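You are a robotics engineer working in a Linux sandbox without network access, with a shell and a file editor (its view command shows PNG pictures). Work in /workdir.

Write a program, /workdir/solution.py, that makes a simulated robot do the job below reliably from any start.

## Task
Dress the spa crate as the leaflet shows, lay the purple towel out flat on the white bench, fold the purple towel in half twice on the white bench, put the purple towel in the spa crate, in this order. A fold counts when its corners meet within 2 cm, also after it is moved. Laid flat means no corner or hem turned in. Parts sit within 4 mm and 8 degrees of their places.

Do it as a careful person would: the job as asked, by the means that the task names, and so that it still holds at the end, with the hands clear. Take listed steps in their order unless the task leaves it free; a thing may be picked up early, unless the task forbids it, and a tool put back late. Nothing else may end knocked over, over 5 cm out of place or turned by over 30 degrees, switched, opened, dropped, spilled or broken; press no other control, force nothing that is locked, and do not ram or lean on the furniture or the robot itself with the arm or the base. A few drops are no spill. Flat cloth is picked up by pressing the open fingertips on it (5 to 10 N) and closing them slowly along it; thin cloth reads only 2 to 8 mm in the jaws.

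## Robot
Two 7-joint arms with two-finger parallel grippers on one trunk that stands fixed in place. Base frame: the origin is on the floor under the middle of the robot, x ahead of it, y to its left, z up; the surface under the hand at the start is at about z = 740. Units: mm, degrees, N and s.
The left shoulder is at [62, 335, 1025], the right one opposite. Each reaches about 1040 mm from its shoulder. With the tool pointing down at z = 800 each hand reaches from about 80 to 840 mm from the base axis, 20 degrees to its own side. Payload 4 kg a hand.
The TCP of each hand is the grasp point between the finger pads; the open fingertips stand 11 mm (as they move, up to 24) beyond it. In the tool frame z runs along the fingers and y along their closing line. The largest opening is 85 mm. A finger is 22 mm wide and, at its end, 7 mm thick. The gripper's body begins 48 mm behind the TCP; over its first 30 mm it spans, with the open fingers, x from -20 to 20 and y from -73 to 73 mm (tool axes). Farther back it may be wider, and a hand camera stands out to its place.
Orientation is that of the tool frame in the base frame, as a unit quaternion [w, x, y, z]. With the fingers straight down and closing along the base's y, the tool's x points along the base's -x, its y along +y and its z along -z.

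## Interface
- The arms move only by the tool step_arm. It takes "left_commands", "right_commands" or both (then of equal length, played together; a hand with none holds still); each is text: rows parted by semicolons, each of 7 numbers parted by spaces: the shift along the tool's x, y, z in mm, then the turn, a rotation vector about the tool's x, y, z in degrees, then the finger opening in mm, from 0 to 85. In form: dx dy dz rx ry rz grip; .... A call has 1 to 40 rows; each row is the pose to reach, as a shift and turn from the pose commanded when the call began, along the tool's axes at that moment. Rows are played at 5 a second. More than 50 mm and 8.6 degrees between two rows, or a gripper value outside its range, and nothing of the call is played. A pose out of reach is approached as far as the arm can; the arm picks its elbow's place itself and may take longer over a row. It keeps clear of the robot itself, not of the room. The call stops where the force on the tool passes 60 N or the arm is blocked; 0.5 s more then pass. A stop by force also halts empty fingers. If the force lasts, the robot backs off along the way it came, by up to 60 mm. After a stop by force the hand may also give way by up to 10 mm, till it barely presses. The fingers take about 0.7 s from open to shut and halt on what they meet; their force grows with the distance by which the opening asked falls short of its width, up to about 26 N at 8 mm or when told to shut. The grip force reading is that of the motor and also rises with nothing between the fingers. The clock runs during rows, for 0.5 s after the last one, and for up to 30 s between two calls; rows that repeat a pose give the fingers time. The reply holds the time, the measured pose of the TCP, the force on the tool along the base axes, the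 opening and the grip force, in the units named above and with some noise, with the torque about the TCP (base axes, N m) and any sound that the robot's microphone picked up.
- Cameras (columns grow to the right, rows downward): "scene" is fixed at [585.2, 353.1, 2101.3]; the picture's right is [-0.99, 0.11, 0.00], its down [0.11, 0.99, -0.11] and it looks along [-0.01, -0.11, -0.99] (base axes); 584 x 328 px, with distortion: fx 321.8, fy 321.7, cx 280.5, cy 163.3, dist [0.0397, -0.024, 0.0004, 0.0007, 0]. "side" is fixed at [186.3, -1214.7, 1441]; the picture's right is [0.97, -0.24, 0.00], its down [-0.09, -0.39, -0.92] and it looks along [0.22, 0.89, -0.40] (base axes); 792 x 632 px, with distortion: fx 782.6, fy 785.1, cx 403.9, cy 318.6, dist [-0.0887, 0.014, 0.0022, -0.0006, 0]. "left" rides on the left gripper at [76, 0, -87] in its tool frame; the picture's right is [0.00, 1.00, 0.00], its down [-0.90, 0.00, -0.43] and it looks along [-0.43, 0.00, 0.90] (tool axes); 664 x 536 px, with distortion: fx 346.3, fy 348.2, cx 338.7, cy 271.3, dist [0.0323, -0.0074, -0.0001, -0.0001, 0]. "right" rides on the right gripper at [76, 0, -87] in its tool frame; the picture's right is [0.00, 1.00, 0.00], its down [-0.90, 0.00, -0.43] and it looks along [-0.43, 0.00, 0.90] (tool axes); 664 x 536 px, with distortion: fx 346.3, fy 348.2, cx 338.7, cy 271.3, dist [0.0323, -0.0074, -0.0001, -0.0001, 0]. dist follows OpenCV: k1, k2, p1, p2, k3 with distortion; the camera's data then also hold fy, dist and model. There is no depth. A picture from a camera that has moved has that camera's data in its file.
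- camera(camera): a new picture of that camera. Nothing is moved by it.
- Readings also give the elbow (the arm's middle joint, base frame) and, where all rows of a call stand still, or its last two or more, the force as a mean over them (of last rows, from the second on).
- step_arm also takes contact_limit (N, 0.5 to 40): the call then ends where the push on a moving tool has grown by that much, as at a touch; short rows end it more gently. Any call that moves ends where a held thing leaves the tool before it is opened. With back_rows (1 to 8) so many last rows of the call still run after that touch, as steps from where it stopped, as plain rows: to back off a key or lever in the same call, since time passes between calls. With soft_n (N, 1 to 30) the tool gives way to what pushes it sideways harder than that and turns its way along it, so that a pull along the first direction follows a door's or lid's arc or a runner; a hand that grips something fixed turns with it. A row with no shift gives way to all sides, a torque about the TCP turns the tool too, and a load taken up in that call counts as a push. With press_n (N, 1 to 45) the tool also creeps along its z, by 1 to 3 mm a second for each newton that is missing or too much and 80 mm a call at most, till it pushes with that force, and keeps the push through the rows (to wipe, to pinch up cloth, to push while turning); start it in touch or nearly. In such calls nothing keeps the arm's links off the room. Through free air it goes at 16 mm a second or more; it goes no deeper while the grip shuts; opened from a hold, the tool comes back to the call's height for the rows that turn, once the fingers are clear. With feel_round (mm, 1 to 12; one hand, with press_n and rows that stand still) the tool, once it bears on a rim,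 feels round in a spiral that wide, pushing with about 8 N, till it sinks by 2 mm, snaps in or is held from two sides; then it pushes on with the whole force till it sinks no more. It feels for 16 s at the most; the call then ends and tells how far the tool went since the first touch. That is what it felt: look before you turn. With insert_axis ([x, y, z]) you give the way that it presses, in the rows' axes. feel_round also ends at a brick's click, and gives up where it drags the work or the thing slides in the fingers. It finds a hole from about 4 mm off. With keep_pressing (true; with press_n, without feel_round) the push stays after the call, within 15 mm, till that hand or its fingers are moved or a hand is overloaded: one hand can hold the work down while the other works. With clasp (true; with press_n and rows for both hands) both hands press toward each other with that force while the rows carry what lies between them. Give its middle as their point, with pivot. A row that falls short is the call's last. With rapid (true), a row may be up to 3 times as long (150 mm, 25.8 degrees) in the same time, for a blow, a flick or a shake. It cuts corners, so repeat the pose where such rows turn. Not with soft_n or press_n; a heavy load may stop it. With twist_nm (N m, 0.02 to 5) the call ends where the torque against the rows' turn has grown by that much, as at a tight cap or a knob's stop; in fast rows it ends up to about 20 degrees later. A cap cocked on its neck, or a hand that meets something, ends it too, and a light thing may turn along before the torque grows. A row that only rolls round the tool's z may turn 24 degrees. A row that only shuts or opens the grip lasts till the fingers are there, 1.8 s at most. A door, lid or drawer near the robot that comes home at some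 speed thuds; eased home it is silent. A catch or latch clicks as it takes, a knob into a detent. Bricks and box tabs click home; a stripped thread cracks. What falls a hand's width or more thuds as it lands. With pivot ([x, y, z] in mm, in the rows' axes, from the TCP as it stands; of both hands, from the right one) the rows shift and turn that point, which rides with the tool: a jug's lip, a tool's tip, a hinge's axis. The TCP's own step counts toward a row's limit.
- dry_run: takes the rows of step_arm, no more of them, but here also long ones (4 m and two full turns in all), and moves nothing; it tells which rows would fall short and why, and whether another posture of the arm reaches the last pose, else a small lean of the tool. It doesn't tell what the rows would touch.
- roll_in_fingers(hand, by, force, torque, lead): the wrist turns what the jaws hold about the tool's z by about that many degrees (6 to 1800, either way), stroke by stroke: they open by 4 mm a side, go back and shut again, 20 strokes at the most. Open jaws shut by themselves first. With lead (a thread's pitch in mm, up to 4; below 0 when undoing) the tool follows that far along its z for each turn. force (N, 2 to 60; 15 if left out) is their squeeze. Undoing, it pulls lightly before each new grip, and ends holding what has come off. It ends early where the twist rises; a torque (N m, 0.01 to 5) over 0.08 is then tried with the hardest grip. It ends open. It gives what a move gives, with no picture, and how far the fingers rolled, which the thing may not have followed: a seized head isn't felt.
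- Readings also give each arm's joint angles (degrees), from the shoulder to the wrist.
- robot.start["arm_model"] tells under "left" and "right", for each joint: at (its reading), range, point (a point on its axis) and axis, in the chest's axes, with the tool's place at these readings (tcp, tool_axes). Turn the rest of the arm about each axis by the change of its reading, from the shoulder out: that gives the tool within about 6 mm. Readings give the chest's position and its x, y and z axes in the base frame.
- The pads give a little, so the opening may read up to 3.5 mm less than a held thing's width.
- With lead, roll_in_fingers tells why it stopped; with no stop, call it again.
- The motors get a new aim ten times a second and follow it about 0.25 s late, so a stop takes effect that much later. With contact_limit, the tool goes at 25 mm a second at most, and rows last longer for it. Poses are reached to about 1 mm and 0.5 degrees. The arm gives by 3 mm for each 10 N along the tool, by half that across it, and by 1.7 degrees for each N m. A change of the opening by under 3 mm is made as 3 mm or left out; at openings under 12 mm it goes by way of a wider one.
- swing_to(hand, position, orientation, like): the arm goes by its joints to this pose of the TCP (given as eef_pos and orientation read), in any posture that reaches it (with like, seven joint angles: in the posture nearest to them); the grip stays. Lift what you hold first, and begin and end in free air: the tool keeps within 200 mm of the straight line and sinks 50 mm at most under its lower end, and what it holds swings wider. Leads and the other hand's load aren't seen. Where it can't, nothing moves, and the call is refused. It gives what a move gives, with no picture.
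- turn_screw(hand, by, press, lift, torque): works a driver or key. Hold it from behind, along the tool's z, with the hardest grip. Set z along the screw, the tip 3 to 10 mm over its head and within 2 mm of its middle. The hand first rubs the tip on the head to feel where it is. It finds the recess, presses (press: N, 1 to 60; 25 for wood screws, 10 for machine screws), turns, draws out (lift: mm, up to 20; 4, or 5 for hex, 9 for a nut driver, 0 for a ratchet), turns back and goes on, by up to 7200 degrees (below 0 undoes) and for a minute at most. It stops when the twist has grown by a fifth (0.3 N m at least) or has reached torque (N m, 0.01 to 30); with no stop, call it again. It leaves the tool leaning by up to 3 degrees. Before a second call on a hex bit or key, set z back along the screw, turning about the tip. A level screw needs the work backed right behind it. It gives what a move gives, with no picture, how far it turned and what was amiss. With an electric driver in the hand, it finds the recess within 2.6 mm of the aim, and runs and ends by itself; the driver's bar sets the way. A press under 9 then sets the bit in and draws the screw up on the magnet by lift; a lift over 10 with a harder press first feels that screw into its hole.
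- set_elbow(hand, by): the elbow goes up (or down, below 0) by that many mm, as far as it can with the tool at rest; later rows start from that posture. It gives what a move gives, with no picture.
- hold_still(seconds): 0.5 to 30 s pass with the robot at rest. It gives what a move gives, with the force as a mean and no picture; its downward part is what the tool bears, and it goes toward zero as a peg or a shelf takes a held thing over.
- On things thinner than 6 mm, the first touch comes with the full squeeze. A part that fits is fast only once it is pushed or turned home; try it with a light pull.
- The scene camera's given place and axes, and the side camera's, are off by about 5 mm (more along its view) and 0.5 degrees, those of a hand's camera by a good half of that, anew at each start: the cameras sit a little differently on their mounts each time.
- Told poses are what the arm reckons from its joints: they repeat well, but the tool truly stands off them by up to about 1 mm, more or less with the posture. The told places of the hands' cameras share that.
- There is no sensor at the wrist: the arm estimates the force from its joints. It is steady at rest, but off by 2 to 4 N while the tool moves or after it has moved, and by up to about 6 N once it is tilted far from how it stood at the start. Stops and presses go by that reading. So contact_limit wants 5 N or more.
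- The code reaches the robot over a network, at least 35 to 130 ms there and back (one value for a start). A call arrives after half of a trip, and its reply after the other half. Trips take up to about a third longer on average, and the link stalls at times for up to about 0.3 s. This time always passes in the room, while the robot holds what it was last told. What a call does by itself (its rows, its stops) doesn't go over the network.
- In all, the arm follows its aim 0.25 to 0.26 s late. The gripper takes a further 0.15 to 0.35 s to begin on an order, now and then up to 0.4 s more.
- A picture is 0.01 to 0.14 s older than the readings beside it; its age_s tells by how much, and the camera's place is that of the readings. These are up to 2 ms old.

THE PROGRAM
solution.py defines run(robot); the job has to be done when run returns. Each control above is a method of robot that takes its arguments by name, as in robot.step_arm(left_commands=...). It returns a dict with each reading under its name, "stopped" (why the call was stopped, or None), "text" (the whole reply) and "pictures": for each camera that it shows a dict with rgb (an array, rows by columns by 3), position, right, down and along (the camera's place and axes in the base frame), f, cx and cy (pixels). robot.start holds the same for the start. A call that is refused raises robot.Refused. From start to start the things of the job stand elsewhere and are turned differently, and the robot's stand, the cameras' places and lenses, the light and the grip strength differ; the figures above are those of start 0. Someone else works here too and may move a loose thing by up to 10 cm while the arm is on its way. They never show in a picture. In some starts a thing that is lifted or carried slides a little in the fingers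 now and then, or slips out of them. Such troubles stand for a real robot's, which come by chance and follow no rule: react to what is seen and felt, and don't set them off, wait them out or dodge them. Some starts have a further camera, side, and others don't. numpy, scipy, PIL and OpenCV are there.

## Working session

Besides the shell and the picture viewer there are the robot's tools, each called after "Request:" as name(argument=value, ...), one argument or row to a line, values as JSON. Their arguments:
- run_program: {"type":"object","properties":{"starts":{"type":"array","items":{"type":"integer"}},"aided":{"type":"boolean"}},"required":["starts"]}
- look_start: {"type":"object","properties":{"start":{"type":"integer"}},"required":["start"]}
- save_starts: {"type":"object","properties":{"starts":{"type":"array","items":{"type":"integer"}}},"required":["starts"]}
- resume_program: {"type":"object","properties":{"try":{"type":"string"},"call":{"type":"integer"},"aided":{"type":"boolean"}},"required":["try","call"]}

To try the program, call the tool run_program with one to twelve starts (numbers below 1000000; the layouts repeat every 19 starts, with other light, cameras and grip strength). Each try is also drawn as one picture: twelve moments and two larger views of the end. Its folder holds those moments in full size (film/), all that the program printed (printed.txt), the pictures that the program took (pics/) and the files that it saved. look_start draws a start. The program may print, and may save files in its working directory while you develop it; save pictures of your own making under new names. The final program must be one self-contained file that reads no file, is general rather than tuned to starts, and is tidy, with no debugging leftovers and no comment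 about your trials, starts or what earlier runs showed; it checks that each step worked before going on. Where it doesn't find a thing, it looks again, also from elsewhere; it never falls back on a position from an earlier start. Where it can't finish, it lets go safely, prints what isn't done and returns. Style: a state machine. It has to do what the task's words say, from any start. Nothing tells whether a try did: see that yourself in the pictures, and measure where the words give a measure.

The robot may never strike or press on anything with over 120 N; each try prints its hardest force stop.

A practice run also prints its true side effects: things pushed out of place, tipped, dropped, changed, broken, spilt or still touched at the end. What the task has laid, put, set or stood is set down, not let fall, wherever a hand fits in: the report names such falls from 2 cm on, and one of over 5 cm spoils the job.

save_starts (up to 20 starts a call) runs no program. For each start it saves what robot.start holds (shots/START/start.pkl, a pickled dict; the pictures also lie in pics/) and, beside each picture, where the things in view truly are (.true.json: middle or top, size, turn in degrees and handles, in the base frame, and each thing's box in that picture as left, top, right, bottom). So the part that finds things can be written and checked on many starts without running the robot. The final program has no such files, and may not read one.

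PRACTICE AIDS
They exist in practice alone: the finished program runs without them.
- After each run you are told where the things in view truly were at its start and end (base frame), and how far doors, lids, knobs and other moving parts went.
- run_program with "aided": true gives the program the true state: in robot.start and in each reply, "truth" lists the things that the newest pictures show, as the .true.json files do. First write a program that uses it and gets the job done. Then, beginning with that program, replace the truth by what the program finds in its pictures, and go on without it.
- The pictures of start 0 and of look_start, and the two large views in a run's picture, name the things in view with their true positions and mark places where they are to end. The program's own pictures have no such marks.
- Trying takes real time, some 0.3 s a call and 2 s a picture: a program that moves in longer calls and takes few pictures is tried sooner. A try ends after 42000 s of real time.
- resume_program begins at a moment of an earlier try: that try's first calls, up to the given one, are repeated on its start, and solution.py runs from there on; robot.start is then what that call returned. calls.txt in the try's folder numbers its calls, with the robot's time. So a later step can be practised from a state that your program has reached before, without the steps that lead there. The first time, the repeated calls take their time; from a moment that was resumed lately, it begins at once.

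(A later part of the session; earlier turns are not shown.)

Request:
run_program(
  starts=[400,401,402,403,404,405,407,408,409,411,415,416],
  aided=true,
)

```text
start 400: the program ran to its end; ended at 780 s after 328 calls; force stops 0; side effects: none; picture: runs/034_start400/film.png
truly, at the start (base frame, mm): spa crate middle [498.0, 94.0, 758.0], turned 95.0 degrees; citrus lotion bottle middle [818.0, -87.0, 795.0], turned 10.0 degrees; bath salts jar middle [661.0, -314.0, 774.0], turned -65.0 degrees; guest soap middle [423.0, -134.0, 779.0], turned 36.0 degrees; red votive candle middle [723.0, -12.0, 765.0], turned 146.0 degrees; yellow clip bow middle [450.0, -218.0, 761.0], turned -7.0 degrees; purple towel middle [600.0, 444.0, 760.0], its own corners [[485.0, 409.0, 745.0], [581.0, 363.0, 746.0], [748.0, 367.0, 748.0], [516.0, 456.0, 783.0]], 28% lying open; white bench top [588.0, 190.0, 740.0], turned -90.0 degrees; spa crate top [496.0, 124.0, 745.0], turned 95.0 degrees; tulle frill middle [339.0, -638.0, 971.0]; lilac gift bag back handle middle [545.0, -727.0, 1002.0], turned -91.0 degrees; lilac gift bag front handle middle [510.0, -736.0, 997.0], turned -89.0 degrees; tulle frill middle [337.0, -670.0, 975.0]; fern gift bag back handle middle [317.0, -650.0, 1009.0], turned -90.0 degrees; peony gift bag back handle middle [472.0, -755.0, 1022.0], turned -92.0 degrees; lilac gift bow middle [492.0, -754.0, 1000.0], turned -89.0 degrees
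truly, at the end (base frame, mm): spa crate middle [498.0, 94.0, 758.0], turned 95.0 degrees; citrus lotion bottle middle [818.0, -87.0, 795.0], turned 10.0 degrees; bath salts jar middle [661.0, -314.0, 774.0], turned -65.0 degrees; guest soap middle [423.0, -134.0, 779.0], turned 36.0 degrees; red votive candle middle [723.0, -12.0, 765.0], turned 146.0 degrees; yellow clip bow middle [450.0, -218.0, 761.0], turned -7.0 degrees; purple towel middle [486.0, 111.0, 757.0], its own corners [[395.0, 183.0, 754.0], [380.0, 185.0, 748.0], [398.0, 163.0, 766.0], [384.0, 154.0, 760.0]], 28% lying open; white bench top [588.0, 190.0, 740.0], turned -90.0 degrees; spa crate top [496.0, 124.0, 745.0], turned 95.0 degrees; tulle frill middle [339.0, -638.0, 971.0]; fern gift bag back handle middle [317.0, -650.0, 1009.0], turned -90.0 degrees; fern gift bag front handle middle [271.0, -655.0, 1003.0], turned -88.0 degrees; bottle cap middle [294.0, -616.0, 914.0], turned -83.0 degrees; tulle frill middle [337.0, -670.0, 975.0]; fern gift bow middle [253.0, -659.0, 986.0], turned -88.0 degrees; spa goods board middle [553.0, -172.0, 753.0], turned -94.0 degrees

start 401: the program ran to its end; ended at 471 s after 223 calls; force stops 0; side effects: none; picture: runs/034_start401/film.png
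truly, at the start (base frame, mm): spa crate middle [526.0, 110.0, 758.0], turned -108.0 degrees; citrus lotion bottle middle [685.0, -315.0, 795.0], turned 58.0 degrees; bath salts jar middle [511.0, -144.0, 782.0], turned -65.0 degrees; guest soap middle [517.0, -242.0, 782.0], turned -43.0 degrees; red votive candle middle [696.0, -249.0, 765.0], turned -167.0 degrees; yellow clip bow middle [385.0, -219.0, 757.0], turned 78.0 degrees; purple towel middle [615.0, 377.0, 761.0], its own corners [[516.0, 322.0, 746.0], [622.0, 302.0, 744.0], [748.0, 299.0, 747.0], [550.0, 383.0, 792.0]], 28% lying open; white bench top [588.0, 190.0, 740.0], turned -90.0 degrees; spa crate top [517.0, 81.0, 745.0], turned -108.0 degrees; spa goods board middle [522.0, -184.0, 753.0], turned -89.0 degrees
truly, at the end (base frame, mm): spa crate middle [526.0, 110.0, 758.0], turned -108.0 degrees; citrus lotion bottle middle [685.0, -315.0, 795.0], turned 58.0 degrees; bath salts jar middle [511.0, -144.0, 782.0], turned -65.0 degrees; guest soap middle [517.0, -242.0, 782.0], turned -43.0 degrees; red votive candle middle [696.0, -249.0, 765.0], turned -167.0 degrees; yellow clip bow middle [385.0, -219.0, 757.0], turned 78.0 degrees; purple towel middle [529.0, 91.0, 759.0], its own corners [[593.0, -10.0, 753.0], [593.0, -12.0, 758.0], [541.0, 5.0, 748.0], [588.0, -6.0, 748.0]], 25% lying open; white bench top [588.0, 190.0, 740.0], turned -90.0 degrees; spa crate top [517.0, 81.0, 745.0], turned -108.0 degrees; spa goods board middle [522.0, -184.0, 753.0], turned -89.0 degrees; tulle frill middle [339.0, -638.0, 971.0]; fern gift bag back handle middle [317.0, -650.0, 1009.0], turned -90.0 degrees; fern gift bag front handle middle [271.0, -655.0, 1003.0], turned -88.0 degrees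; bottle cap middle [294.0, -616.0, 914.0], turned -83.0 degrees; tulle frill middle [337.0, -670.0, 975.0]; fern gift bow middle [253.0, -659.0, 986.0], turned -88.0 degrees

start 402: the program ran to its end; ended at 465 s after 211 calls; force stops 0; side effects: none; picture: runs/034_start402/film.png
truly, at the start (base frame, mm): spa crate middle [651.0, 79.0, 758.0], turned 90.0 degrees; citrus lotion bottle middle [755.0, -160.0, 795.0], turned 143.0 degrees; bath salts jar middle [494.0, -299.0, 763.0], turned 7.0 degrees; guest soap middle [390.0, 45.0, 774.0], turned -88.0 degrees; red votive candle middle [713.0, -283.0, 765.0], turned 96.0 degrees; yellow clip bow middle [446.0, -121.0, 761.0], turned -153.0 degrees; purple towel middle [633.0, 405.0, 759.0], its own corners [[519.0, 386.0, 745.0], [604.0, 336.0, 744.0], [734.0, 266.0, 743.0], [549.0, 428.0, 800.0]], 29% lying open; white bench top [588.0, 190.0, 740.0], turned -90.0 degrees; spa crate top [651.0, 109.0, 745.0], turned 90.0 degrees; spa goods board middle [492.0, -172.0, 753.0], turned -80.0 degrees
truly, at the end (base frame, mm): spa crate middle [651.0, 79.0, 758.0], turned 90.0 degrees; citrus lotion bottle middle [755.0, -160.0, 795.0], turned 143.0 degrees; bath salts jar middle [494.0, -299.0, 763.0], turned 7.0 degrees; guest soap middle [390.0, 45.0, 774.0], turned -88.0 degrees; red votive candle middle [713.0, -283.0, 765.0], turned 96.0 degrees; yellow clip bow middle [446.0, -121.0, 761.0], turned -153.0 degrees; purple towel middle [651.0, 103.0, 760.0], its own corners [[568.0, 169.0, 778.0], [566.0, 156.0, 783.0], [555.0, 165.0, 749.0], [557.0, 170.0, 764.0]], 26% lying open; white bench top [588.0, 190.0, 740.0], turned -90.0 degrees; spa crate top [651.0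, 109.0, 745.0], turned 90.0 degrees; tulle frill middle [339.0, -638.0, 971.0]; fern gift bag back handle middle [317.0, -650.0, 1009.0], turned -90.0 degrees; fern gift bag front handle middle [271.0, -655.0, 1003.0], turned -88.0 degrees; bottle cap middle [294.0, -616.0, 914.0], turned -83.0 degrees; tulle frill middle [338.0, -669.0, 975.0]; spa goods board middle [492.0, -172.0, 753.0], turned -80.0 degrees; fern gift bow middle [253.0, -659.0, 986.0], turned -88.0 degrees

start 403: the program ran to its end; ended at 386 s after 187 calls; force stops 0; side effects: none; picture: runs/034_start403/film.png
truly, at the start (base frame, mm): spa crate middle [501.0, 67.0, 758.0], turned -89.0 degrees; citrus lotion bottle middle [596.0, -131.0, 803.0], turned 123.0 degrees; bath salts jar middle [412.0, -246.0, 774.0], turned 99.0 degrees; guest soap middle [803.0, -233.0, 774.0], turned -106.0 degrees; red votive candle middle [790.0, -160.0, 760.0], turned 89.0 degrees; yellow clip bow middle [766.0, -312.0, 753.0], turned 151.0 degrees; purple towel middle [608.0, 366.0, 762.0], its own corners [[510.0, 312.0, 746.0], [622.0, 290.0, 743.0], [737.0, 286.0, 746.0], [544.0, 382.0, 783.0]], 27% lying open; white bench top [588.0, 190.0, 740.0], turned -90.0 degrees; spa crate top [501.0, 37.0, 745.0], turned -89.0 degrees; tulle frill middle [339.0, -638.0, 971.0]; tulle frill middle [337.0, -670.0, 975.0]; lilac gift bag back handle middle [545.0, -727.0, 1002.0], turned -91.0 degrees; lilac gift bag front handle middle [510.0, -736.0, 997.0], turned -89.0 degrees; fern gift bag back handle middle [317.0, -650.0, 1009.0], turned -90.0 degrees; peony gift bag back handle middle [472.0, -755.0, 1022.0], turned -92.0 degrees; lilac gift bow middle [492.0, -754.0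, 1000.0], turned -89.0 degrees
truly, at the end (base frame, mm): spa crate middle [501.0, 67.0, 758.0], turned -89.0 degrees; citrus lotion bottle middle [596.0, -131.0, 803.0], turned 123.0 degrees; bath salts jar middle [412.0, -246.0, 774.0], turned 99.0 degrees; guest soap middle [803.0, -233.0, 774.0], turned -106.0 degrees; red votive candle middle [790.0, -160.0, 760.0], turned 89.0 degrees; yellow clip bow middle [766.0, -312.0, 753.0], turned 151.0 degrees; purple towel middle [510.0, 41.0, 762.0], its own corners [[608.0, -18.0, 748.0], [603.0, -21.0, 758.0], [558.0, -29.0, 750.0], [597.0, -8.0, 748.0]], 24% lying open; white bench top [588.0, 190.0, 740.0], turned -90.0 degrees; spa crate top [501.0, 37.0, 745.0], turned -89.0 degrees; spa goods board middle [638.0, -187.0, 753.0], turned -91.0 degrees; tulle frill middle [339.0, -638.0, 971.0]; fern gift bag back handle middle [317.0, -650.0, 1009.0], turned -90.0 degrees; fern gift bag front handle middle [271.0, -655.0, 1003.0], turned -88.0 degrees; bottle cap middle [294.0, -616.0, 914.0], turned -83.0 degrees; tulle frill middle [337.0, -670.0, 975.0]; fern gift bow middle [253.0, -659.0, 986.0], turned -88.0 degrees

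start 404: the program ran to its end; ended at 958 s after 415 calls; force stops 0; side effects: none; picture: runs/034_start404/film.png
truly, at the start (base frame, mm): spa crate middle [538.0, 99.0, 758.0], turned -170.0 degrees; citrus lotion bottle middle [817.0, -119.0, 795.0], turned -86.0 degrees; bath salts jar middle [506.0, -303.0, 774.0], turned -117.0 degrees; guest soap middle [748.0, -212.0, 753.0], turned 119.0 degrees; red votive candle middle [599.0, -242.0, 773.0], turned 50.0 degrees; yellow clip bow middle [410.0, -170.0, 753.0], turned -28.0 degrees; purple towel middle [524.0, 422.0, 761.0], its own corners [[434.0, 363.0, 745.0], [543.0, 347.0, 746.0], [653.0, 344.0, 746.0], [454.0, 388.0, 809.0]], 27% lying open; white bench top [588.0, 190.0, 740.0], turned -90.0 degrees; spa crate top [508.0, 93.0, 745.0], turned -170.0 degrees; spa goods board middle [574.0, -174.0, 753.0], turned -90.0 degrees; spa crate leaflet middle [842.0, 230.0, 873.0], turned -88.0 degrees
truly, at the end (base frame, mm): spa crate middle [538.0, 99.0, 758.0], turned -170.0 degrees; citrus lotion bottle middle [817.0, -119.0, 795.0], turned -86.0 degrees; bath salts jar middle [506.0, -303.0, 774.0], turned -117.0 degrees; guest soap middle [748.0, -212.0, 753.0], turned 119.0 degrees; red votive candle middle [599.0, -242.0, 773.0], turned 50.0 degrees; yellow clip bow middle [410.0, -170.0, 753.0], turned -28.0 degrees; purple towel middle [515.0, 93.0, 758.0], its own corners [[439.0, 7.0, 750.0], [462.0, -13.0, 751.0], [471.0, -16.0, 761.0], [468.0, -18.0, 756.0]], 26% lying open; white bench top [588.0, 190.0, 740.0], turned -90.0 degrees; spa crate top [508.0, 93.0, 745.0], turned -170.0 degrees; spa goods board middle [574.0, -174.0, 753.0], turned -90.0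 degrees; tulle frill middle [339.0, -638.0, 971.0]; fern gift bag back handle middle [317.0, -650.0, 1009.0], turned -90.0 degrees; fern gift bag front handle middle [271.0, -655.0, 1003.0], turned -88.0 degrees; bottle cap middle [294.0, -616.0, 914.0], turned -83.0 degrees; tulle frill middle [337.0, -670.0, 975.0]; fern gift bow middle [253.0, -659.0, 986.0], turned -88.0 degrees

start 405: the program ran to its end; ended at 517 s after 250 calls; force stops 0; side effects: none; picture: runs/034_start405/film.png
truly, at the start (base frame, mm): spa crate middle [567.0, 71.0, 758.0], turned 86.0 degrees; citrus lotion bottle middle [577.0, -232.0, 803.0], turned 145.0 degrees; bath salts jar middle [707.0, -215.0, 782.0], turned -74.0 degrees; guest soap middle [717.0, -339.0, 774.0], turned 52.0 degrees; red votive candle middle [496.0, -279.0, 765.0], turned -77.0 degrees; yellow clip bow middle [828.0, -115.0, 753.0], turned 54.0 degrees; purple towel middle [601.0, 453.0, 761.0], its own corners [[499.0, 402.0, 745.0], [607.0, 373.0, 747.0], [726.0, 360.0, 747.0], [523.0, 429.0, 789.0]], 28% lying open; white bench top [588.0, 190.0, 740.0], turned -90.0 degrees; spa crate top [570.0, 102.0, 745.0], turned 86.0 degrees; tulle frill middle [339.0, -638.0, 971.0]; tulle frill middle [337.0, -670.0, 975.0]; fern gift bag back handle middle [317.0, -650.0, 1009.0], turned -90.0 degrees; lilac gift bag front handle middle [510.0, -736.0, 997.0], turned -89.0 degrees; lilac gift bag back handle middle [545.0, -727.0, 1002.0], turned -91.0 degrees; peony gift bag back handle middle [472.0, -755.0, 1022.0], turned -92.0 degrees; lilac gift bow middle [492.0, -754.0, 1000.0], turned -89.0 degrees
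truly, at the end (base frame, mm): spa crate middle [567.0, 71.0, 758.0], turned 86.0 degrees; citrus lotion bottle middle [577.0, -232.0, 803.0], turned 145.0 degrees; bath salts jar middle [707.0, -215.0, 782.0], turned -74.0 degrees; guest soap middle [717.0, -339.0, 774.0], turned 52.0 degrees; red votive candle middle [496.0, -279.0, 765.0], turned -77.0 degrees; yellow clip bow middle [828.0, -115.0, 753.0], turned 54.0 degrees; purple towel middle [557.0, 87.0, 757.0], its own corners [[484.0, 180.0, 752.0], [466.0, 161.0, 756.0], [474.0, 153.0, 754.0], [472.0, 161.0, 748.0]], 28% lying open; white bench top [588.0, 190.0, 740.0], turned -90.0 degrees; spa crate top [570.0, 102.0, 745.0], turned 86.0 degrees; tulle frill middle [339.0, -638.0, 971.0]; fern gift bag back handle middle [317.0, -650.0, 1009.0], turned -90.0 degrees; fern gift bag front handle middle [271.0, -655.0, 1003.0], turned -88.0 degrees; bottle cap middle [294.0, -616.0, 914.0], turned -83.0 degrees; tulle frill middle [337.0, -670.0, 975.0]; fern gift bow middle [253.0, -659.0, 986.0], turned -88.0 degrees; lilac gift bag back handle middle [545.0, -727.0, 1002.0], turned -91.0 degrees

start 407: the program ran to its end; ended at 460 s after 214 calls; force stops 0; side effects: none; picture: runs/034_start407/film.png
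truly, at the start (base frame, mm): spa crate middle [499.0, 97.0, 758.0], turned -168.0 degrees; citrus lotion bottle middle [772.0, -220.0, 795.0], turned -117.0 degrees; bath salts jar middle [371.0, -160.0, 774.0], turned -128.0 degrees; guest soap middle [643.0, -95.0, 774.0], turned -12.0 degrees; red votive candle middle [587.0, -321.0, 760.0], turned -7.0 degrees; yellow clip bow middle [669.0, -173.0, 761.0], turned 85.0 degrees; purple towel middle [621.0, 445.0, 760.0], its own corners [[511.0, 452.0, 743.0], [581.0, 376.0, 747.0], [682.0, 303.0, 743.0], [550.0, 483.0, 803.0]], 26% lying open; white bench top [588.0, 190.0, 740.0], turned -90.0 degrees; spa crate top [469.0, 91.0, 745.0], turned -168.0 degrees; spa goods board middle [583.0, -204.0, 753.0], turned -99.0 degrees; spa crate leaflet middle [852.0, 106.0, 873.0], turned -93.0 degrees
truly, at the end (base frame, mm): spa crate middle [499.0, 97.0, 758.0], turned -168.0 degrees; citrus lotion bottle middle [772.0, -220.0, 795.0], turned -117.0 degrees; bath salts jar middle [371.0, -160.0, 774.0], turned -128.0 degrees; guest soap middle [643.0, -95.0, 774.0], turned -12.0 degrees; red votive candle middle [587.0, -321.0, 760.0], turned -7.0 degrees; yellow clip bow middle [669.0, -173.0, 761.0], turned 85.0 degrees; purple towel middle [483.0, 87.0, 760.0], its own corners [[434.0, -21.0, 757.0], [454.0, -18.0, 767.0], [447.0, 3.0, 748.0], [462.0, -13.0, 748.0]], 25% lying open; white bench top [588.0, 190.0, 740.0], turned -90.0 degrees; spa crate top [469.0, 91.0, 745.0], turned -168.0 degrees; tulle frill middle [339.0, -638.0, 971.0]; fern gift bag back handle middle [317.0, -650.0, 1009.0], turned -90.0 degrees; spa goods board middle [583.0, -204.0, 753.0], turned -99.0 degrees; fern gift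 bag front handle middle [271.0, -655.0, 1003.0], turned -88.0 degrees; tulle frill middle [337.0, -670.0, 975.0]; fern gift bow middle [253.0, -659.0, 986.0], turned -88.0 degrees; lilac gift bag back handle middle [545.0, -727.0, 1002.0], turned -91.0 degrees

start 408: the program ran to its end; ended at 615 s after 301 calls; force stops 0; side effects: none; picture: runs/034_start408/film.png
truly, at the start (base frame, mm): spa crate middle [583.0, 104.0, 758.0], turned -162.0 degrees; citrus lotion bottle middle [582.0, -335.0, 795.0], turned 45.0 degrees; bath salts jar middle [307.0, -133.0, 774.0], turned 136.0 degrees; guest soap middle [487.0, -143.0, 782.0], turned 59.0 degrees; red votive candle middle [796.0, -135.0, 765.0], turned 148.0 degrees; yellow clip bow middle [658.0, -160.0, 761.0], turned -77.0 degrees; purple towel middle [612.0, 439.0, 762.0], its own corners [[518.0, 379.0, 745.0], [625.0, 362.0, 745.0], [746.0, 364.0, 743.0], [544.0, 397.0, 800.0]], 26% lying open; white bench top [588.0, 190.0, 740.0], turned -90.0 degrees; spa crate top [554.0, 95.0, 745.0], turned -162.0 degrees; tulle frill middle [339.0, -638.0, 971.0]; lilac gift bag back handle middle [545.0, -727.0, 1002.0], turned -91.0 degrees; tulle frill middle [338.0, -669.0, 975.0]; lilac gift bag front handle middle [510.0, -736.0, 997.0], turned -89.0 degrees; fern gift bag back handle middle [317.0, -650.0, 1009.0], turned -90.0 degrees; peony gift bag back handle middle [472.0, -755.0, 1022.0], turned -92.0 degrees; lilac gift bow middle [492.0, -754.0, 1000.0], turned -89.0 degrees
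truly, at the end (base frame, mm): spa crate middle [583.0, 104.0, 758.0], turned -162.0 degrees; citrus lotion bottle middle [582.0, -335.0, 795.0], turned 45.0 degrees; bath salts jar middle [307.0, -133.0, 774.0], turned 136.0 degrees; guest soap middle [487.0, -143.0, 782.0], turned 59.0 degrees; red votive candle middle [796.0, -135.0, 765.0], turned 148.0 degrees; yellow clip bow middle [658.0, -160.0, 761.0], turned -77.0 degrees; purple towel middle [549.0, 59.0, 760.0], its own corners [[509.0, -48.0, 767.0], [500.0, -49.0, 770.0], [537.0, -39.0, 750.0], [514.0, -45.0, 760.0]], 26% lying open; white bench top [588.0, 190.0, 740.0], turned -90.0 degrees; spa crate top [554.0, 95.0, 745.0], turned -162.0 degrees; spa goods board middle [588.0, -163.0, 753.0], turned -91.0 degrees; tulle frill middle [339.0, -638.0, 971.0]; fern gift bag back handle middle [317.0, -650.0, 1009.0], turned -90.0 degrees; fern gift bag front handle middle [271.0, -655.0, 1003.0], turned -88.0 degrees; bottle cap middle [294.0, -616.0, 914.0], turned -83.0 degrees; tulle frill middle [338.0, -669.0, 975.0]; fern gift bow middle [253.0, -659.0, 986.0], turned -88.0 degrees

start 409: the program ran to its end; ended at 764 s after 356 calls; force stops 0; side effects: none; picture: runs/034_start409/film.png
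truly, at the start (base frame, mm): spa crate middle [634.0, 65.0, 758.0], turned 102.0 degrees; citrus lotion bottle middle [414.0, -167.0, 795.0], turned 102.0 degrees; bath salts jar middle [584.0, -155.0, 782.0], turned -16.0 degrees; guest soap middle [489.0, -275.0, 774.0], turned 145.0 degrees; red votive candle middle [805.0, -183.0, 765.0], turned 175.0 degrees; yellow clip bow middle [671.0, -267.0, 758.0], turned 91.0 degrees; purple towel middle [620.0, 432.0, 762.0], its own corners [[528.0, 359.0, 746.0], [640.0, 361.0, 745.0], [761.0, 371.0, 746.0], [538.0, 406.0, 779.0]], 28% lying open; white bench top [588.0, 190.0, 740.0], turned -90.0 degrees; spa crate top [627.0, 95.0, 745.0], turned 102.0 degrees; spa goods board middle [583.0, -180.0, 753.0], turned -90.0 degrees
truly, at the end (base frame, mm): spa crate middle [634.0, 65.0, 758.0], turned 102.0 degrees; citrus lotion bottle middle [414.0, -167.0, 795.0], turned 102.0 degrees; bath salts jar middle [584.0, -155.0, 782.0], turned -16.0 degrees; guest soap middle [489.0, -275.0, 774.0], turned 145.0 degrees; red votive candle middle [805.0, -183.0, 765.0], turned 175.0 degrees; yellow clip bow middle [671.0, -267.0, 758.0], turned 91.0 degrees; purple towel middle [587.0, 98.0, 761.0], its own corners [[490.0, 151.0, 752.0], [489.0, 161.0, 765.0], [507.0, 149.0, 759.0], [496.0, 137.0, 748.0]], 25% lying open; white bench top [588.0, 190.0, 740.0], turned -90.0 degrees; spa crate top [627.0, 95.0, 745.0], turned 102.0 degrees; tulle frill middle [339.0, -638.0, 971.0]; fern gift bag back handle middle [317.0, -650.0, 1009.0], turned -90.0 degrees; fern gift bag front handle middle [271.0, -655.0, 1003.0], turned -88.0 degrees; bottle cap middle [294.0, -616.0, 914.0], turned -83.0 degrees; tulle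 frill middle [337.0, -670.0, 975.0]; fern gift bow middle [253.0, -659.0, 986.0], turned -88.0 degrees; lilac gift bag back handle middle [545.0, -727.0, 1002.0], turned -91.0 degrees

start 411: the program ran to its end; ended at 597 s after 301 calls; force stops 0; side effects: none; picture: runs/034_start411/film.png
truly, at the start (base frame, mm): spa crate middle [474.0, 116.0, 758.0], turned 59.0 degrees; citrus lotion bottle middle [769.0, -174.0, 795.0], turned 90.0 degrees; bath salts jar middle [677.0, -153.0, 763.0], turned 117.0 degrees; guest soap middle [593.0, -124.0, 782.0], turned 52.0 degrees; red votive candle middle [479.0, -295.0, 769.0], turned -53.0 degrees; yellow clip bow middle [382.0, -235.0, 758.0], turned 96.0 degrees; purple towel middle [629.0, 426.0, 762.0], its own corners [[527.0, 391.0, 743.0], [626.0, 349.0, 743.0], [750.0, 329.0, 748.0], [553.0, 424.0, 796.0]], 27% lying open; white bench top [588.0, 190.0, 740.0], turned -90.0 degrees; spa crate top [490.0, 142.0, 745.0], turned 59.0 degrees; spa goods board middle [504.0, -195.0, 753.0], turned -71.0 degrees
truly, at the end (base frame, mm): spa crate middle [474.0, 116.0, 758.0], turned 59.0 degrees; citrus lotion bottle middle [769.0, -174.0, 795.0], turned 90.0 degrees; bath salts jar middle [677.0, -153.0, 763.0], turned 117.0 degrees; guest soap middle [593.0, -124.0, 782.0], turned 52.0 degrees; red votive candle middle [479.0, -295.0, 769.0], turned -53.0 degrees; yellow clip bow middle [382.0, -235.0, 758.0], turned 96.0 degrees; purple towel middle [476.0, 172.0, 758.0], its own corners [[430.0, 277.0, 757.0], [435.0, 285.0, 762.0], [419.0, 263.0, 749.0], [422.0, 267.0, 754.0]], 27% lying open; white bench top [588.0, 190.0, 740.0], turned -90.0 degrees; spa crate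 top [490.0, 142.0, 745.0], turned 59.0 degrees; tulle frill middle [339.0, -638.0, 971.0]; fern gift bag back handle middle [317.0, -650.0, 1009.0], turned -90.0 degrees; fern gift bag front handle middle [271.0, -655.0, 1003.0], turned -88.0 degrees; bottle cap middle [294.0, -616.0, 914.0], turned -83.0 degrees; tulle frill middle [338.0, -669.0, 975.0]; fern gift bow middle [253.0, -659.0, 986.0], turned -88.0 degrees; lilac gift bag back handle middle [545.0, -727.0, 1002.0], turned -91.0 degrees

start 415: the program ran to its end; ended at 521 s after 249 calls; force stops 0; side effects: none; picture: runs/034_start415/film.png
truly, at the start (base frame, mm): spa crate middle [513.0, 129.0, 758.0], turned 161.0 degrees; citrus lotion bottle middle [585.0, -118.0, 803.0], turned -71.0 degrees; bath salts jar middle [752.0, -187.0, 774.0], turned 8.0 degrees; guest soap middle [834.0, -186.0, 774.0], turned -156.0 degrees; red votive candle middle [554.0, -280.0, 765.0], turned -4.0 degrees; yellow clip bow middle [409.0, -201.0, 760.0], turned -81.0 degrees; purple towel middle [552.0, 429.0, 760.0], its own corners [[442.0, 392.0, 745.0], [537.0, 350.0, 744.0], [675.0, 315.0, 749.0], [462.0, 440.0, 803.0]], 30% lying open; white bench top [588.0, 190.0, 740.0], turned -90.0 degrees; spa crate top [485.0, 139.0, 745.0], turned 161.0 degrees; spa goods board middle [519.0, -147.0, 753.0], turned -77.0 degrees
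truly, at the end (base frame, mm): spa crate middle [513.0, 129.0, 758.0], turned 161.0 degrees; citrus lotion bottle middle [585.0, -118.0, 803.0], turned -71.0 degrees; bath salts jar middle [752.0, -187.0, 774.0], turned 8.0 degrees; guest soap middle [834.0, -186.0, 774.0], turned -156.0 degrees; red votive candle middle [554.0, -280.0, 765.0], turned -4.0 degrees; yellow clip bow middle [409.0, -201.0, 760.0], turned -81.0 degrees; purple towel middle [498.0, 120.0, 762.0], its own corners [[395.0, 70.0, 752.0], [391.0, 77.0, 758.0], [417.0, 101.0, 748.0], [403.0, 70.0, 748.0]], 25% lying open; white bench top [588.0, 190.0, 740.0], turned -90.0 degrees; spa crate top [485.0, 139.0, 745.0], turned 161.0 degrees; tulle frill middle [339.0, -638.0, 971.0]; spa goods board middle [519.0, -147.0, 753.0], turned -77.0 degrees; fern gift bag back handle middle [317.0, -650.0, 1009.0], turned -90.0 degrees; fern gift bag front handle middle [271.0, -655.0, 1003.0], turned -88.0 degrees; tulle frill middle [338.0, -669.0, 975.0]; fern gift bow middle [253.0, -659.0, 986.0], turned -88.0 degrees; lilac gift bag back handle middle [545.0, -727.0, 1002.0], turned -91.0 degrees

start 416: the program ran to its end; ended at 850 s after 358 calls; force stops 0; side effects: none; picture: runs/034_start416/film.png
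truly, at the start (base frame, mm): spa crate middle [592.0, 72.0, 758.0], turned 89.0 degrees; citrus lotion bottle middle [807.0, -184.0, 795.0], turned 47.0 degrees; bath salts jar middle [726.0, -138.0, 774.0], turned -45.0 degrees; guest soap middle [579.0, -128.0, 782.0], turned 123.0 degrees; red votive candle middle [706.0, -337.0, 765.0], turned 149.0 degrees; yellow clip bow middle [377.0, -81.0, 758.0], turned 6.0 degrees; purple towel middle [591.0, 449.0, 761.0], its own corners [[490.0, 392.0, 745.0], [599.0, 368.0, 745.0], [707.0, 364.0, 747.0], [517.0, 434.0, 781.0]], 28% lying open; white bench top [588.0, 190.0, 740.0], turned -90.0 degrees; spa crate top [593.0, 102.0, 745.0], turned 89.0 degrees; tulle frill middle [339.0, -638.0, 971.0]; tulle frill middle [338.0, -669.0, 975.0]; lilac gift bag front handle middle [510.0, -736.0, 997.0], turned -89.0 degrees; lilac gift bag back handle middle [545.0, -727.0, 1002.0], turned -91.0 degrees; fern gift bag back handle middle [317.0, -650.0, 1009.0], turned -90.0 degrees; peony gift bag back handle middle [472.0, -755.0, 1022.0], turned -92.0 degrees; lilac gift bow middle [492.0, -754.0, 1000.0], turned -89.0 degrees
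truly, at the end (base frame, mm): spa crate middle [592.0, 72.0, 758.0], turned 89.0 degrees; citrus lotion bottle middle [807.0, -184.0, 795.0], turned 47.0 degrees; bath salts jar middle [726.0, -138.0, 774.0], turned -45.0 degrees; guest soap middle [579.0, -128.0, 782.0], turned 123.0 degrees; red votive candle middle [706.0, -337.0, 765.0], turned 149.0 degrees; yellow clip bow middle [377.0, -81.0, 758.0], turned 6.0 degrees; purple towel middle [593.0, 110.0, 758.0], its own corners [[515.0, 171.0, 770.0], [499.0, 175.0, 762.0], [494.0, 159.0, 755.0], [482.0, 171.0, 750.0]], 27% lying open; white bench top [588.0, 190.0, 740.0], turned -90.0 degrees; spa crate top [593.0, 102.0, 745.0], turned 89.0 degrees; tulle frill middle [339.0, -638.0, 971.0]; fern gift bag back handle middle [317.0, -650.0, 1009.0], turned -90.0 degrees; spa goods board middle [498.0, -165.0, 753.0], turned -98.0 degrees; fern gift bag front handle middle [271.0, -655.0, 1003.0], turned -88.0 degrees; bottle cap middle [294.0, -616.0, 914.0], turned -83.0 degrees; tulle frill middle [338.0, -669.0, 975.0]; fern gift bow middle [253.0, -659.0, 986.0], turned -88.0 degrees
```

```bash
cd /workdir; ls runs | tail -15; cat exp.py; wc -l src/*.py
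```

```text
033_start319
033_start320
033_start321
034_start400
034_start401
034_start402
034_start403
034_start404
034_start405
034_start407
034_start408
034_start409
034_start411
034_start415
034_start416
STARTS = [400, 401, 402, 403, 404, 405, 407, 408, 409, 411, 415, 416]
def run(robot):
    job = Job(Spy(robot)); rig = job.rig; arm = rig.arms['left']; K = STARTS.index(START); N = Counter(); HOME = []
    job.count = lambda *a: None; job.tries["folding the towel"] = 12
    def rec(kind, **k): open('rec.jsonl', 'a').write(_json.dumps(dict(kind=kind, n=CALLS[0], trial=N['s'], **k), default=lambda a: np.round(a, 2).tolist()) + '\n')
    def stage(name, R):
        rig.look('scene'); k = (tcorners()[LAYERS] - job.held_point('left')) @ R
        log('  HELD', name, *['%.0f,%.0f,%.0f' % tuple(c) for c in k], 'r%.1f f%.0f' % (rig.opening('left'), rig.reading['left_gripper_force']))
        rec('held', name=name, k=k, r=rig.opening('left'))
    def feel(m, floor):
        sides = bearing(m.outs[0]) + np.arange(0, 360, 90)
        options = [carry_pose(arm, job.obstacles(), at(m.top - 20 * m.outs.sum(0), BENCH_Z + floor + 11), s) for s in sides]
        R = max(options, key=lambda o: o[1] - 0.03 * angle_between(o[0].R[:, 0], rig.pose('left').R[:, 0]))[0].R
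        half = np.abs(m.outs @ R[:, :2]) @ (11, 7); before = tcorners()[LAYERS]; hs = []; spots = [(55, 55), (18, 45), (8, 45), (45, 18), (45, 8), (14, 14)]
        for i, s in enumerate(spots):
            tool = finger_pose(at(m.top + (half - s) @ m.outs, BENCH_Z + floor + 11), R)
            if i == 0 and not job.go('left', tool.moved(70 * UP), grip=0): log('  FEEL unreachable'); return
            here = rig.pose('left'); up = tool.moved(38 * UP)
            rows = rig.track('left', [here.at_height(max(here.p[2], up.p[2])), up, tool.moved(14 * UP)], step=25) + rig.track('left', [tool], step=7, start=tool.moved(14 * UP))
            rig.play({'left': rows + rows[-1:] * 2}); hs.append((11 + rig.pose('left').p[2] - tool.p[2], rig.force('left')[2]))
        rig.move('left', rig.pose('left').moved(20 * UP), rig.pose('left').moved(90 * UP), step=25); rig.look('scene')
        k = tcorners()[LAYERS]; lag = (m.top - before) @ m.outs.T
        log('  FEEL lean %.0f' % angle_between(R[:, 2], -UP), 'h', np.array(hs)[:, 0], 'F', np.array(hs)[:, 1].round(), 'lags', *[f2(l) for l in lag], 'moved', *[f2(m.outs @ d) for d in k - before], 'z', (k[:, 2] - 740 - floor).round())
        rec('feel', hs=hs, lag=lag, before=before, after=k, floor=floor, R=R, outs=m.outs)
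    def slanted(m, floor):
        target = at(m.top - 10 * m.outs.sum(0), BENCH_Z + floor + 10)
        for out in m.outs:
            side, lean, toward = np.array(list(product(np.arange(0.0, 360, 20), (0, 12, 24, 36, 48), np.arange(0.0, 360, 30)))).T
            axes = tilted(side, lean, toward); gaze = axes @ GAZE; tools = Pose(target - 230 * gaze - axes @ CAMERA_PLACE, axes)
            want = unit(-unit(out + 0.3 * m.outs.sum(0)) - UP)
            merit = np.minimum(arm.ease(tools), 18) * 2 + 5 * np.minimum(clearance(tools, 85, job.scene.solids()), 20) - 0.8 * angle_between(gaze, want)
            job.go('left', tools[merit.argmax()], grip=85); rig.look('left'); log('  SLANT #%d %.0f' % (CALLS[0], angle_between(gaze[merit.argmax()], want)))
            rec('slant', top=m.top, outs=m.outs, k=tcorners()[LAYERS], floor=floor)
    def layers(m, floor, word):
        proud = job.see_layers(m, floor); rec('layers', word=word, top=m.top, outs=m.outs, under=m.under, k=tcorners()[LAYERS], floor=floor, proud=proud); return proud
    def trial(crate):
        v = (K + N['s']) % 4; inset, squeeze = (50, 73)[v & 1], (0, 15.5)[v >> 1]; N['s'] += 1
        frame, size = job.outline.box; corner = frame.inv().apply(job.outline.corner((1, 1))); hold = Pose((-inset, -64, 0), turn(UP, 90))
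        start, depth = frame @ hold.moved(corner), corner[1] + hold.p[1] + size[1] / 2; before = tcorners()[LAYERS]
        if not HOME: HOME.append(frame @ Pose(corner))
        log('VAR inset %d squeeze %d' % (inset, squeeze), 'CRATE' if crate else 'bench')
        if crate: job.watch_crate('left')
        base = job.scene.crate @ NOOK @ Pose((-26, -13, FLOOR), turn(UP, -7 * (inset == 50))) if crate else HOME[0]
        goal, solids = base @ hold, job.obstacles()
        later = [(goal.apply(point), goal.R[:, 0]) for point in ((0, 0, 15), (-depth, 0, depth + 170))]
        pinch = plan_pinch(arm, solids, start.p, start.R[:, 0], 77, 18, later=later)
        job.pinch({'left': pinch}, least=0, squeeze=squeeze); stage('lift', start.R)
        job.carry({'left': [(start.apply((70 - depth, 0, depth + more)), pinch.side, 0 * UP) for more in (0, 175 if crate else 70)]}, 20); stage('hang', start.R)
        side = pinch.side + wrap(goal.yaw - start.yaw)
        if crate:
            rig.travel({'left': carry_pose(arm, solids, goal.apply((12 - depth, 0, depth + 170)), side)[0]}, 0, solids, step=25); stage('over', goal.R)
        stations = (depth - 12, depth + 55, 0), (depth - 12, depth + 8, 0), (depth - 48, depth - 22, 0), (48, 60, 0), (6, 28, -8), (0, 13, -8)
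        job.carry({'left': [(goal.apply((-back, 0, height)), side, lean * goal.R[:, 0]) for back, height, lean in stations]}, 15); stage('down', goal.R)
        job.release({'left': goal.R[:, 0]}, 52, 14); job.towel_place = goal.apply((-50, 0, 0)); floor = FLOOR * crate
        m = Meeting(base.R.T[1::-1], at(base.apply((-5, -10, 0)), BENCH_Z)); proud = layers(m, floor, 'laid')
        k = tcorners()[LAYERS]; a, b = (before - before[0]) @ frame.R[:, 1::-1], (k - k[0]) @ base.R[:, 1::-1]
        log('  CHANGE', *[f2(d) for d in (b - a)[1:]], 'corner', f2((k[3] - base.p) @ m.outs.T)); rec('change', inset=inset, squeeze=squeeze, crate=crate, a=a, b=b, z=k[:, 2] - 740 - floor)
        if proud is None: m.top = at(k[3], BENCH_Z)
        if crate or N['s'] == 1: slanted(m, floor)
        feel(m, floor)
        if not crate: return job.study
        nook = job.scene.crate @ NOOK; m.outs = nook.R.T[1::-1]; layers(m, floor, 'felt'); out = m.outs.sum(0)
        way = m.outs @ (nook.apply((-3, -3, 0)) - m.top); spot = m.top - 70 * out + (FLOOR + 14) * UP
        legs = [np.array([min(way[0] - 12, 0), way[1]]) @ m.outs, way @ m.outs]
        options = [carry_pose(arm, job.obstacles(), spot + legs[1], bearing(out) + s, opening=36) for s in (0, 180)]
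        tool = finger_pose(spot, max(options, key=lambda o: o[1] - 0.03 * angle_between(o[0].R[:, 0], rig.pose('left').R[:, 0]))[0].R, 36)
        def nook_log(word):
            rig.look('scene'); k = nook.inv().apply(tcorners()[LAYERS])
            log('  NOOK', word, 'max %.0f' % max(norm((a - b)[:2]) for a in k for b in k), *['%.0f,%.0f,%.0f' % (c[1], c[0], c[2] - 5) for c in k])
        nook_log('laid')
        if job.go('left', tool.moved(70 * UP), grip=36):
            rig.move('left', tool.moved(20 * UP), step=20)
            rig.move('left', tool, tool.moved(legs[0]), step=4, rest=1); nook_log('across')
            rig.move('left', tool.moved(legs[1]), step=4, rest=1); nook_log('along')
            rig.move('left', *(tool.moved(legs[1] + z * UP) for z in (8, 25, 80)), step=25); nook_log('free')
        m.under = nook.apply((-15, -15, 0)); layers(m, floor, 'squared')
    def stow():
        k = tcorners(); gap = max(norm((a - b)[:2]) for a in k for b in k); late = _time.time() - T0
        crate = N['s'] >= 4 or gap > 27 or late > 3900
        def stow_trial(): return trial(crate)
        return stow_trial
    job.stow = stow
    start = towel_only(job); study = job.study
    def limited():
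        state = study()
        return None if (_time.time() - T0 > 3000 or N['s']) and state.__name__ in ('hang', 'spread') else state
    limited.__name__ = 'study'; job.study = limited
    over = job.start_over
    def start_over():
        if job.folds == 2: job.meetings = []; return job.study
        return over() if _time.time() - T0 < 2500 else None
    job.start_over = start_over
    drive(job, start, 4600); log('END t=%.0f real=%.0f' % (job.rig.robot.t, _time.time() - T0), tw(), gaps())
   176 src/a_base.py
   193 src/b_view.py
    93 src/c_crate.py
   226 src/d_parts.py
   262 src/e_plan.py
   333 src/e_towel.py
   161 src/f_rig.py
   375 src/g_dress.py
   485 src/h_fold.py
   164 src/x_dbg.py
     4 src/x_ids.py
    10 src/y_run.py
  2482 total
```

```bash
cd /workdir; for d in runs/034_start*; do echo "== $d"; grep -E "VAR|CHANGE|NOOK|END" $d/log.txt | cut -c1-170; done
```

```text
== runs/034_start400
VAR inset 50 squeeze 0 CRATE
  CHANGE -3,-6 -4,-14 -14,+1 corner -21,-22
END t=780 real=3308 T 395,183,14 380,185,8 398,163,26 384,154,20 open 0.28 top 38 gaps 01:15 02:20 03:31 12:28 13:31 23:17
== runs/034_start401
VAR inset 73 squeeze 0 bench
  CHANGE +47,-14 +53,-10 +57,-5 corner -13,-17
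VAR inset 50 squeeze 15 CRATE
  CHANGE -5,+10 -4,-2 -2,-1 corner -11,-5
END t=471 real=1914 T 593,-10,13 593,-12,18 541,5,8 588,-6,8 open 0.25 top 45 gaps 01:2 02:54 03:6 12:55 13:8 23:48
== runs/034_start402
VAR inset 50 squeeze 15 CRATE
  CHANGE -9,+8 -8,+15 -5,+18 corner -29,-22
END t=465 real=1791 T 568,169,38 566,156,43 555,165,9 557,170,24 open 0.26 top 48 gaps 01:13 02:14 03:11 12:14 13:17 23:5
== runs/034_start403
VAR inset 73 squeeze 15 bench
  CHANGE +4,-3 +0,-1 -1,+5 corner -30,-4
VAR inset 50 squeeze 0 bench
  CHANGE +30,-7 +36,-4 +46,-9 corner -19,-7
VAR inset 73 squeeze 0 CRATE
  CHANGE +5,-9 -10,-8 -9,-8 corner -11,-11
END t=386 real=1715 T 608,-18,8 603,-21,18 558,-29,10 597,-8,8 open 0.24 top 49 gaps 01:6 02:51 03:15 12:46 13:14 23:44
== runs/034_start404
VAR inset 50 squeeze 0 bench
  CHANGE -2,+23 +3,+17 +0,+24 corner -11,-13
VAR inset 73 squeeze 0 CRATE
  CHANGE -26,-9 -11,-15 -8,-17 corner -13,-18
END t=958 real=4154 T 439,7,10 462,-13,11 471,-16,21 468,-18,16 open 0.26 top 41 gaps 01:30 02:39 03:38 12:9 13:8 23:4
== runs/034_start405
VAR inset 73 squeeze 0 bench
  CHANGE -1,+4 -6,+8 -9,+15 corner -24,+0
VAR inset 50 squeeze 15 bench
  CHANGE -4,+1 +3,-5 -0,-5 corner -22,+0
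VAR inset 73 squeeze 15 bench
  CHANGE +2,+4 -1,+7 +2,+9 corner -26,-2
VAR inset 50 squeeze 0 CRATE
  CHANGE -0,-12 +4,-15 +4,-12 corner -22,+1
END t=517 real=2290 T 484,180,12 466,161,16 474,153,14 472,161,8 open 0.28 top 41 gaps 01:26 02:29 03:22 12:11 13:6 23:8
== runs/034_start407
VAR inset 50 squeeze 15 CRATE
  CHANGE +13,-7 +25,-7 +25,-11 corner -14,-34
END t=460 real=1729 T 434,-21,17 454,-18,27 447,3,8 462,-13,8 open 0.25 top 54 gaps 01:20 02:27 03:29 12:22 13:9 23:22
== runs/034_start408
VAR inset 73 squeeze 15 bench
  CHANGE +5,+0 -0,+1 +3,+4 corner -30,+5
VAR inset 50 squeeze 0 bench
  CHANGE -5,+2 -6,+4 -0,+0 corner -23,-1
VAR inset 73 squeeze 0 bench
  CHANGE -7,+11 -2,+11 -3,+12 corner -22,-2
VAR inset 50 squeeze 15 bench
  CHANGE +11,-13 +7,-12 +10,-13 corner -15,-2
VAR inset 73 squeeze 15 CRATE
  CHANGE -28,+30 -27,+35 -24,+32 corner -32,-1
  NOOK laid max 46 -26,-69,9 -45,-40,5 -42,-34,12 -44,-27,15
  NOOK across max 45 -24,-49,10 -44,-17,11 -42,-14,19 -43,-8,23
  NOOK along max 35 -2,-40,6 -3,-16,16 -2,-12,23 -4,-5,26
  NOOK free max 38 -2,-40,5 -4,-16,15 -2,-11,22 -4,-2,25
END t=615 real=2830 T 509,-48,27 500,-49,30 537,-39,10 514,-45,20 open 0.26 top 45 gaps 01:9 02:29 03:6 12:38 13:15 23:24
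== runs/034_start409
VAR inset 50 squeeze 0 bench
  CHANGE +2,+3 -2,+1 -3,+5 corner -21,-6
VAR inset 73 squeeze 0 bench
  CHANGE +3,-0 +7,-2 +13,-4 corner -25,-3
VAR inset 50 squeeze 15 bench
  CHANGE +3,-7 +2,-4 +7,-5 corner -15,-6
VAR inset 73 squeeze 15 bench
  CHANGE -2,-2 -1,-1 -2,-2 corner -16,-3
VAR inset 50 squeeze 0 CRATE
  CHANGE -1,+5 +4,+4 +6,+6 corner -13,-5
  NOOK laid max 25 -41,-51,4 -18,-56,3 -17,-42,3 -25,-32,9
  NOOK across max 22 -41,-26,11 -22,-31,5 -22,-17,9 -28,-10,19
  NOOK along max 25 -24,-21,10 -6,-29,3 -4,-14,7 -11,-5,16
  NOOK free max 25 -19,-20,14 -6,-29,3 -3,-14,7 -4,-4,20
END t=764 real=3401 T 490,151,12 489,161,25 507,149,19 496,137,8 open 0.25 top 50 gaps 01:10 02:17 03:15 12:22 13:25 23:16
== runs/034_start411
VAR inset 73 squeeze 0 bench
  CHANGE -10,+17 -5,+14 +1,+13 corner -10,-9
VAR inset 50 squeeze 15 bench
  CHANGE +18,-12 +13,-10 +15,-12 corner -10,-6
VAR inset 73 squeeze 15 bench
  CHANGE -16,+9 -13,+7 -13,+7 corner -20,-5
VAR inset 50 squeeze 0 bench
  CHANGE +21,-13 +14,-10 +13,-10 corner -11,-5
VAR inset 73 squeeze 0 CRATE
  CHANGE -9,+8 -5,+6 -4,+9 corner -18,-0
  NOOK laid max 30 -22,-52,3 -30,-46,8 -33,-33,10 -32,-24,14
  NOOK across max 29 -23,-31,4 -31,-25,9 -34,-14,10 -35,-4,13
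  NOOK along max 28 -3,-29,4 -5,-23,9 -7,-11,13 -8,-2,17
  NOOK free max 27 -3,-29,4 -3,-24,9 -5,-11,12 -5,-2,17
END t=597 real=2553 T 430,277,17 435,285,22 419,263,9 422,267,14 open 0.27 top 40 gaps 01:9 02:18 03:13 12:27 13:22 23:5
== runs/034_start415
VAR inset 50 squeeze 15 bench
  CHANGE +5,+4 +10,+4 +16,+3 corner -32,-9
VAR inset 73 squeeze 15 bench
  CHANGE -9,+2 -6,+1 -8,+5 corner -27,-10
VAR inset 50 squeeze 0 CRATE
  CHANGE +13,-1 +8,+7 +5,+15 corner -23,+0
END t=521 real=2151 T 395,70,12 391,77,18 417,101,8 403,70,8 open 0.25 top 49 gaps 01:8 02:38 03:8 12:35 13:14 23:34
== runs/034_start416
VAR inset 73 squeeze 15 bench
  CHANGE -4,+0 -7,+7 -8,+8 corner -32,-8
VAR inset 50 squeeze 0 bench
  CHANGE +11,+3 +14,+1 +8,+5 corner -37,-9
VAR inset 73 squeeze 0 CRATE
  CHANGE -11,-21 -12,-18 -12,-18 corner -34,-4
END t=850 real=3891 T 515,171,30 499,175,22 494,159,15 482,171,10 open 0.27 top 51 gaps 01:16 02:24 03:33 12:17 13:17 23:17
```

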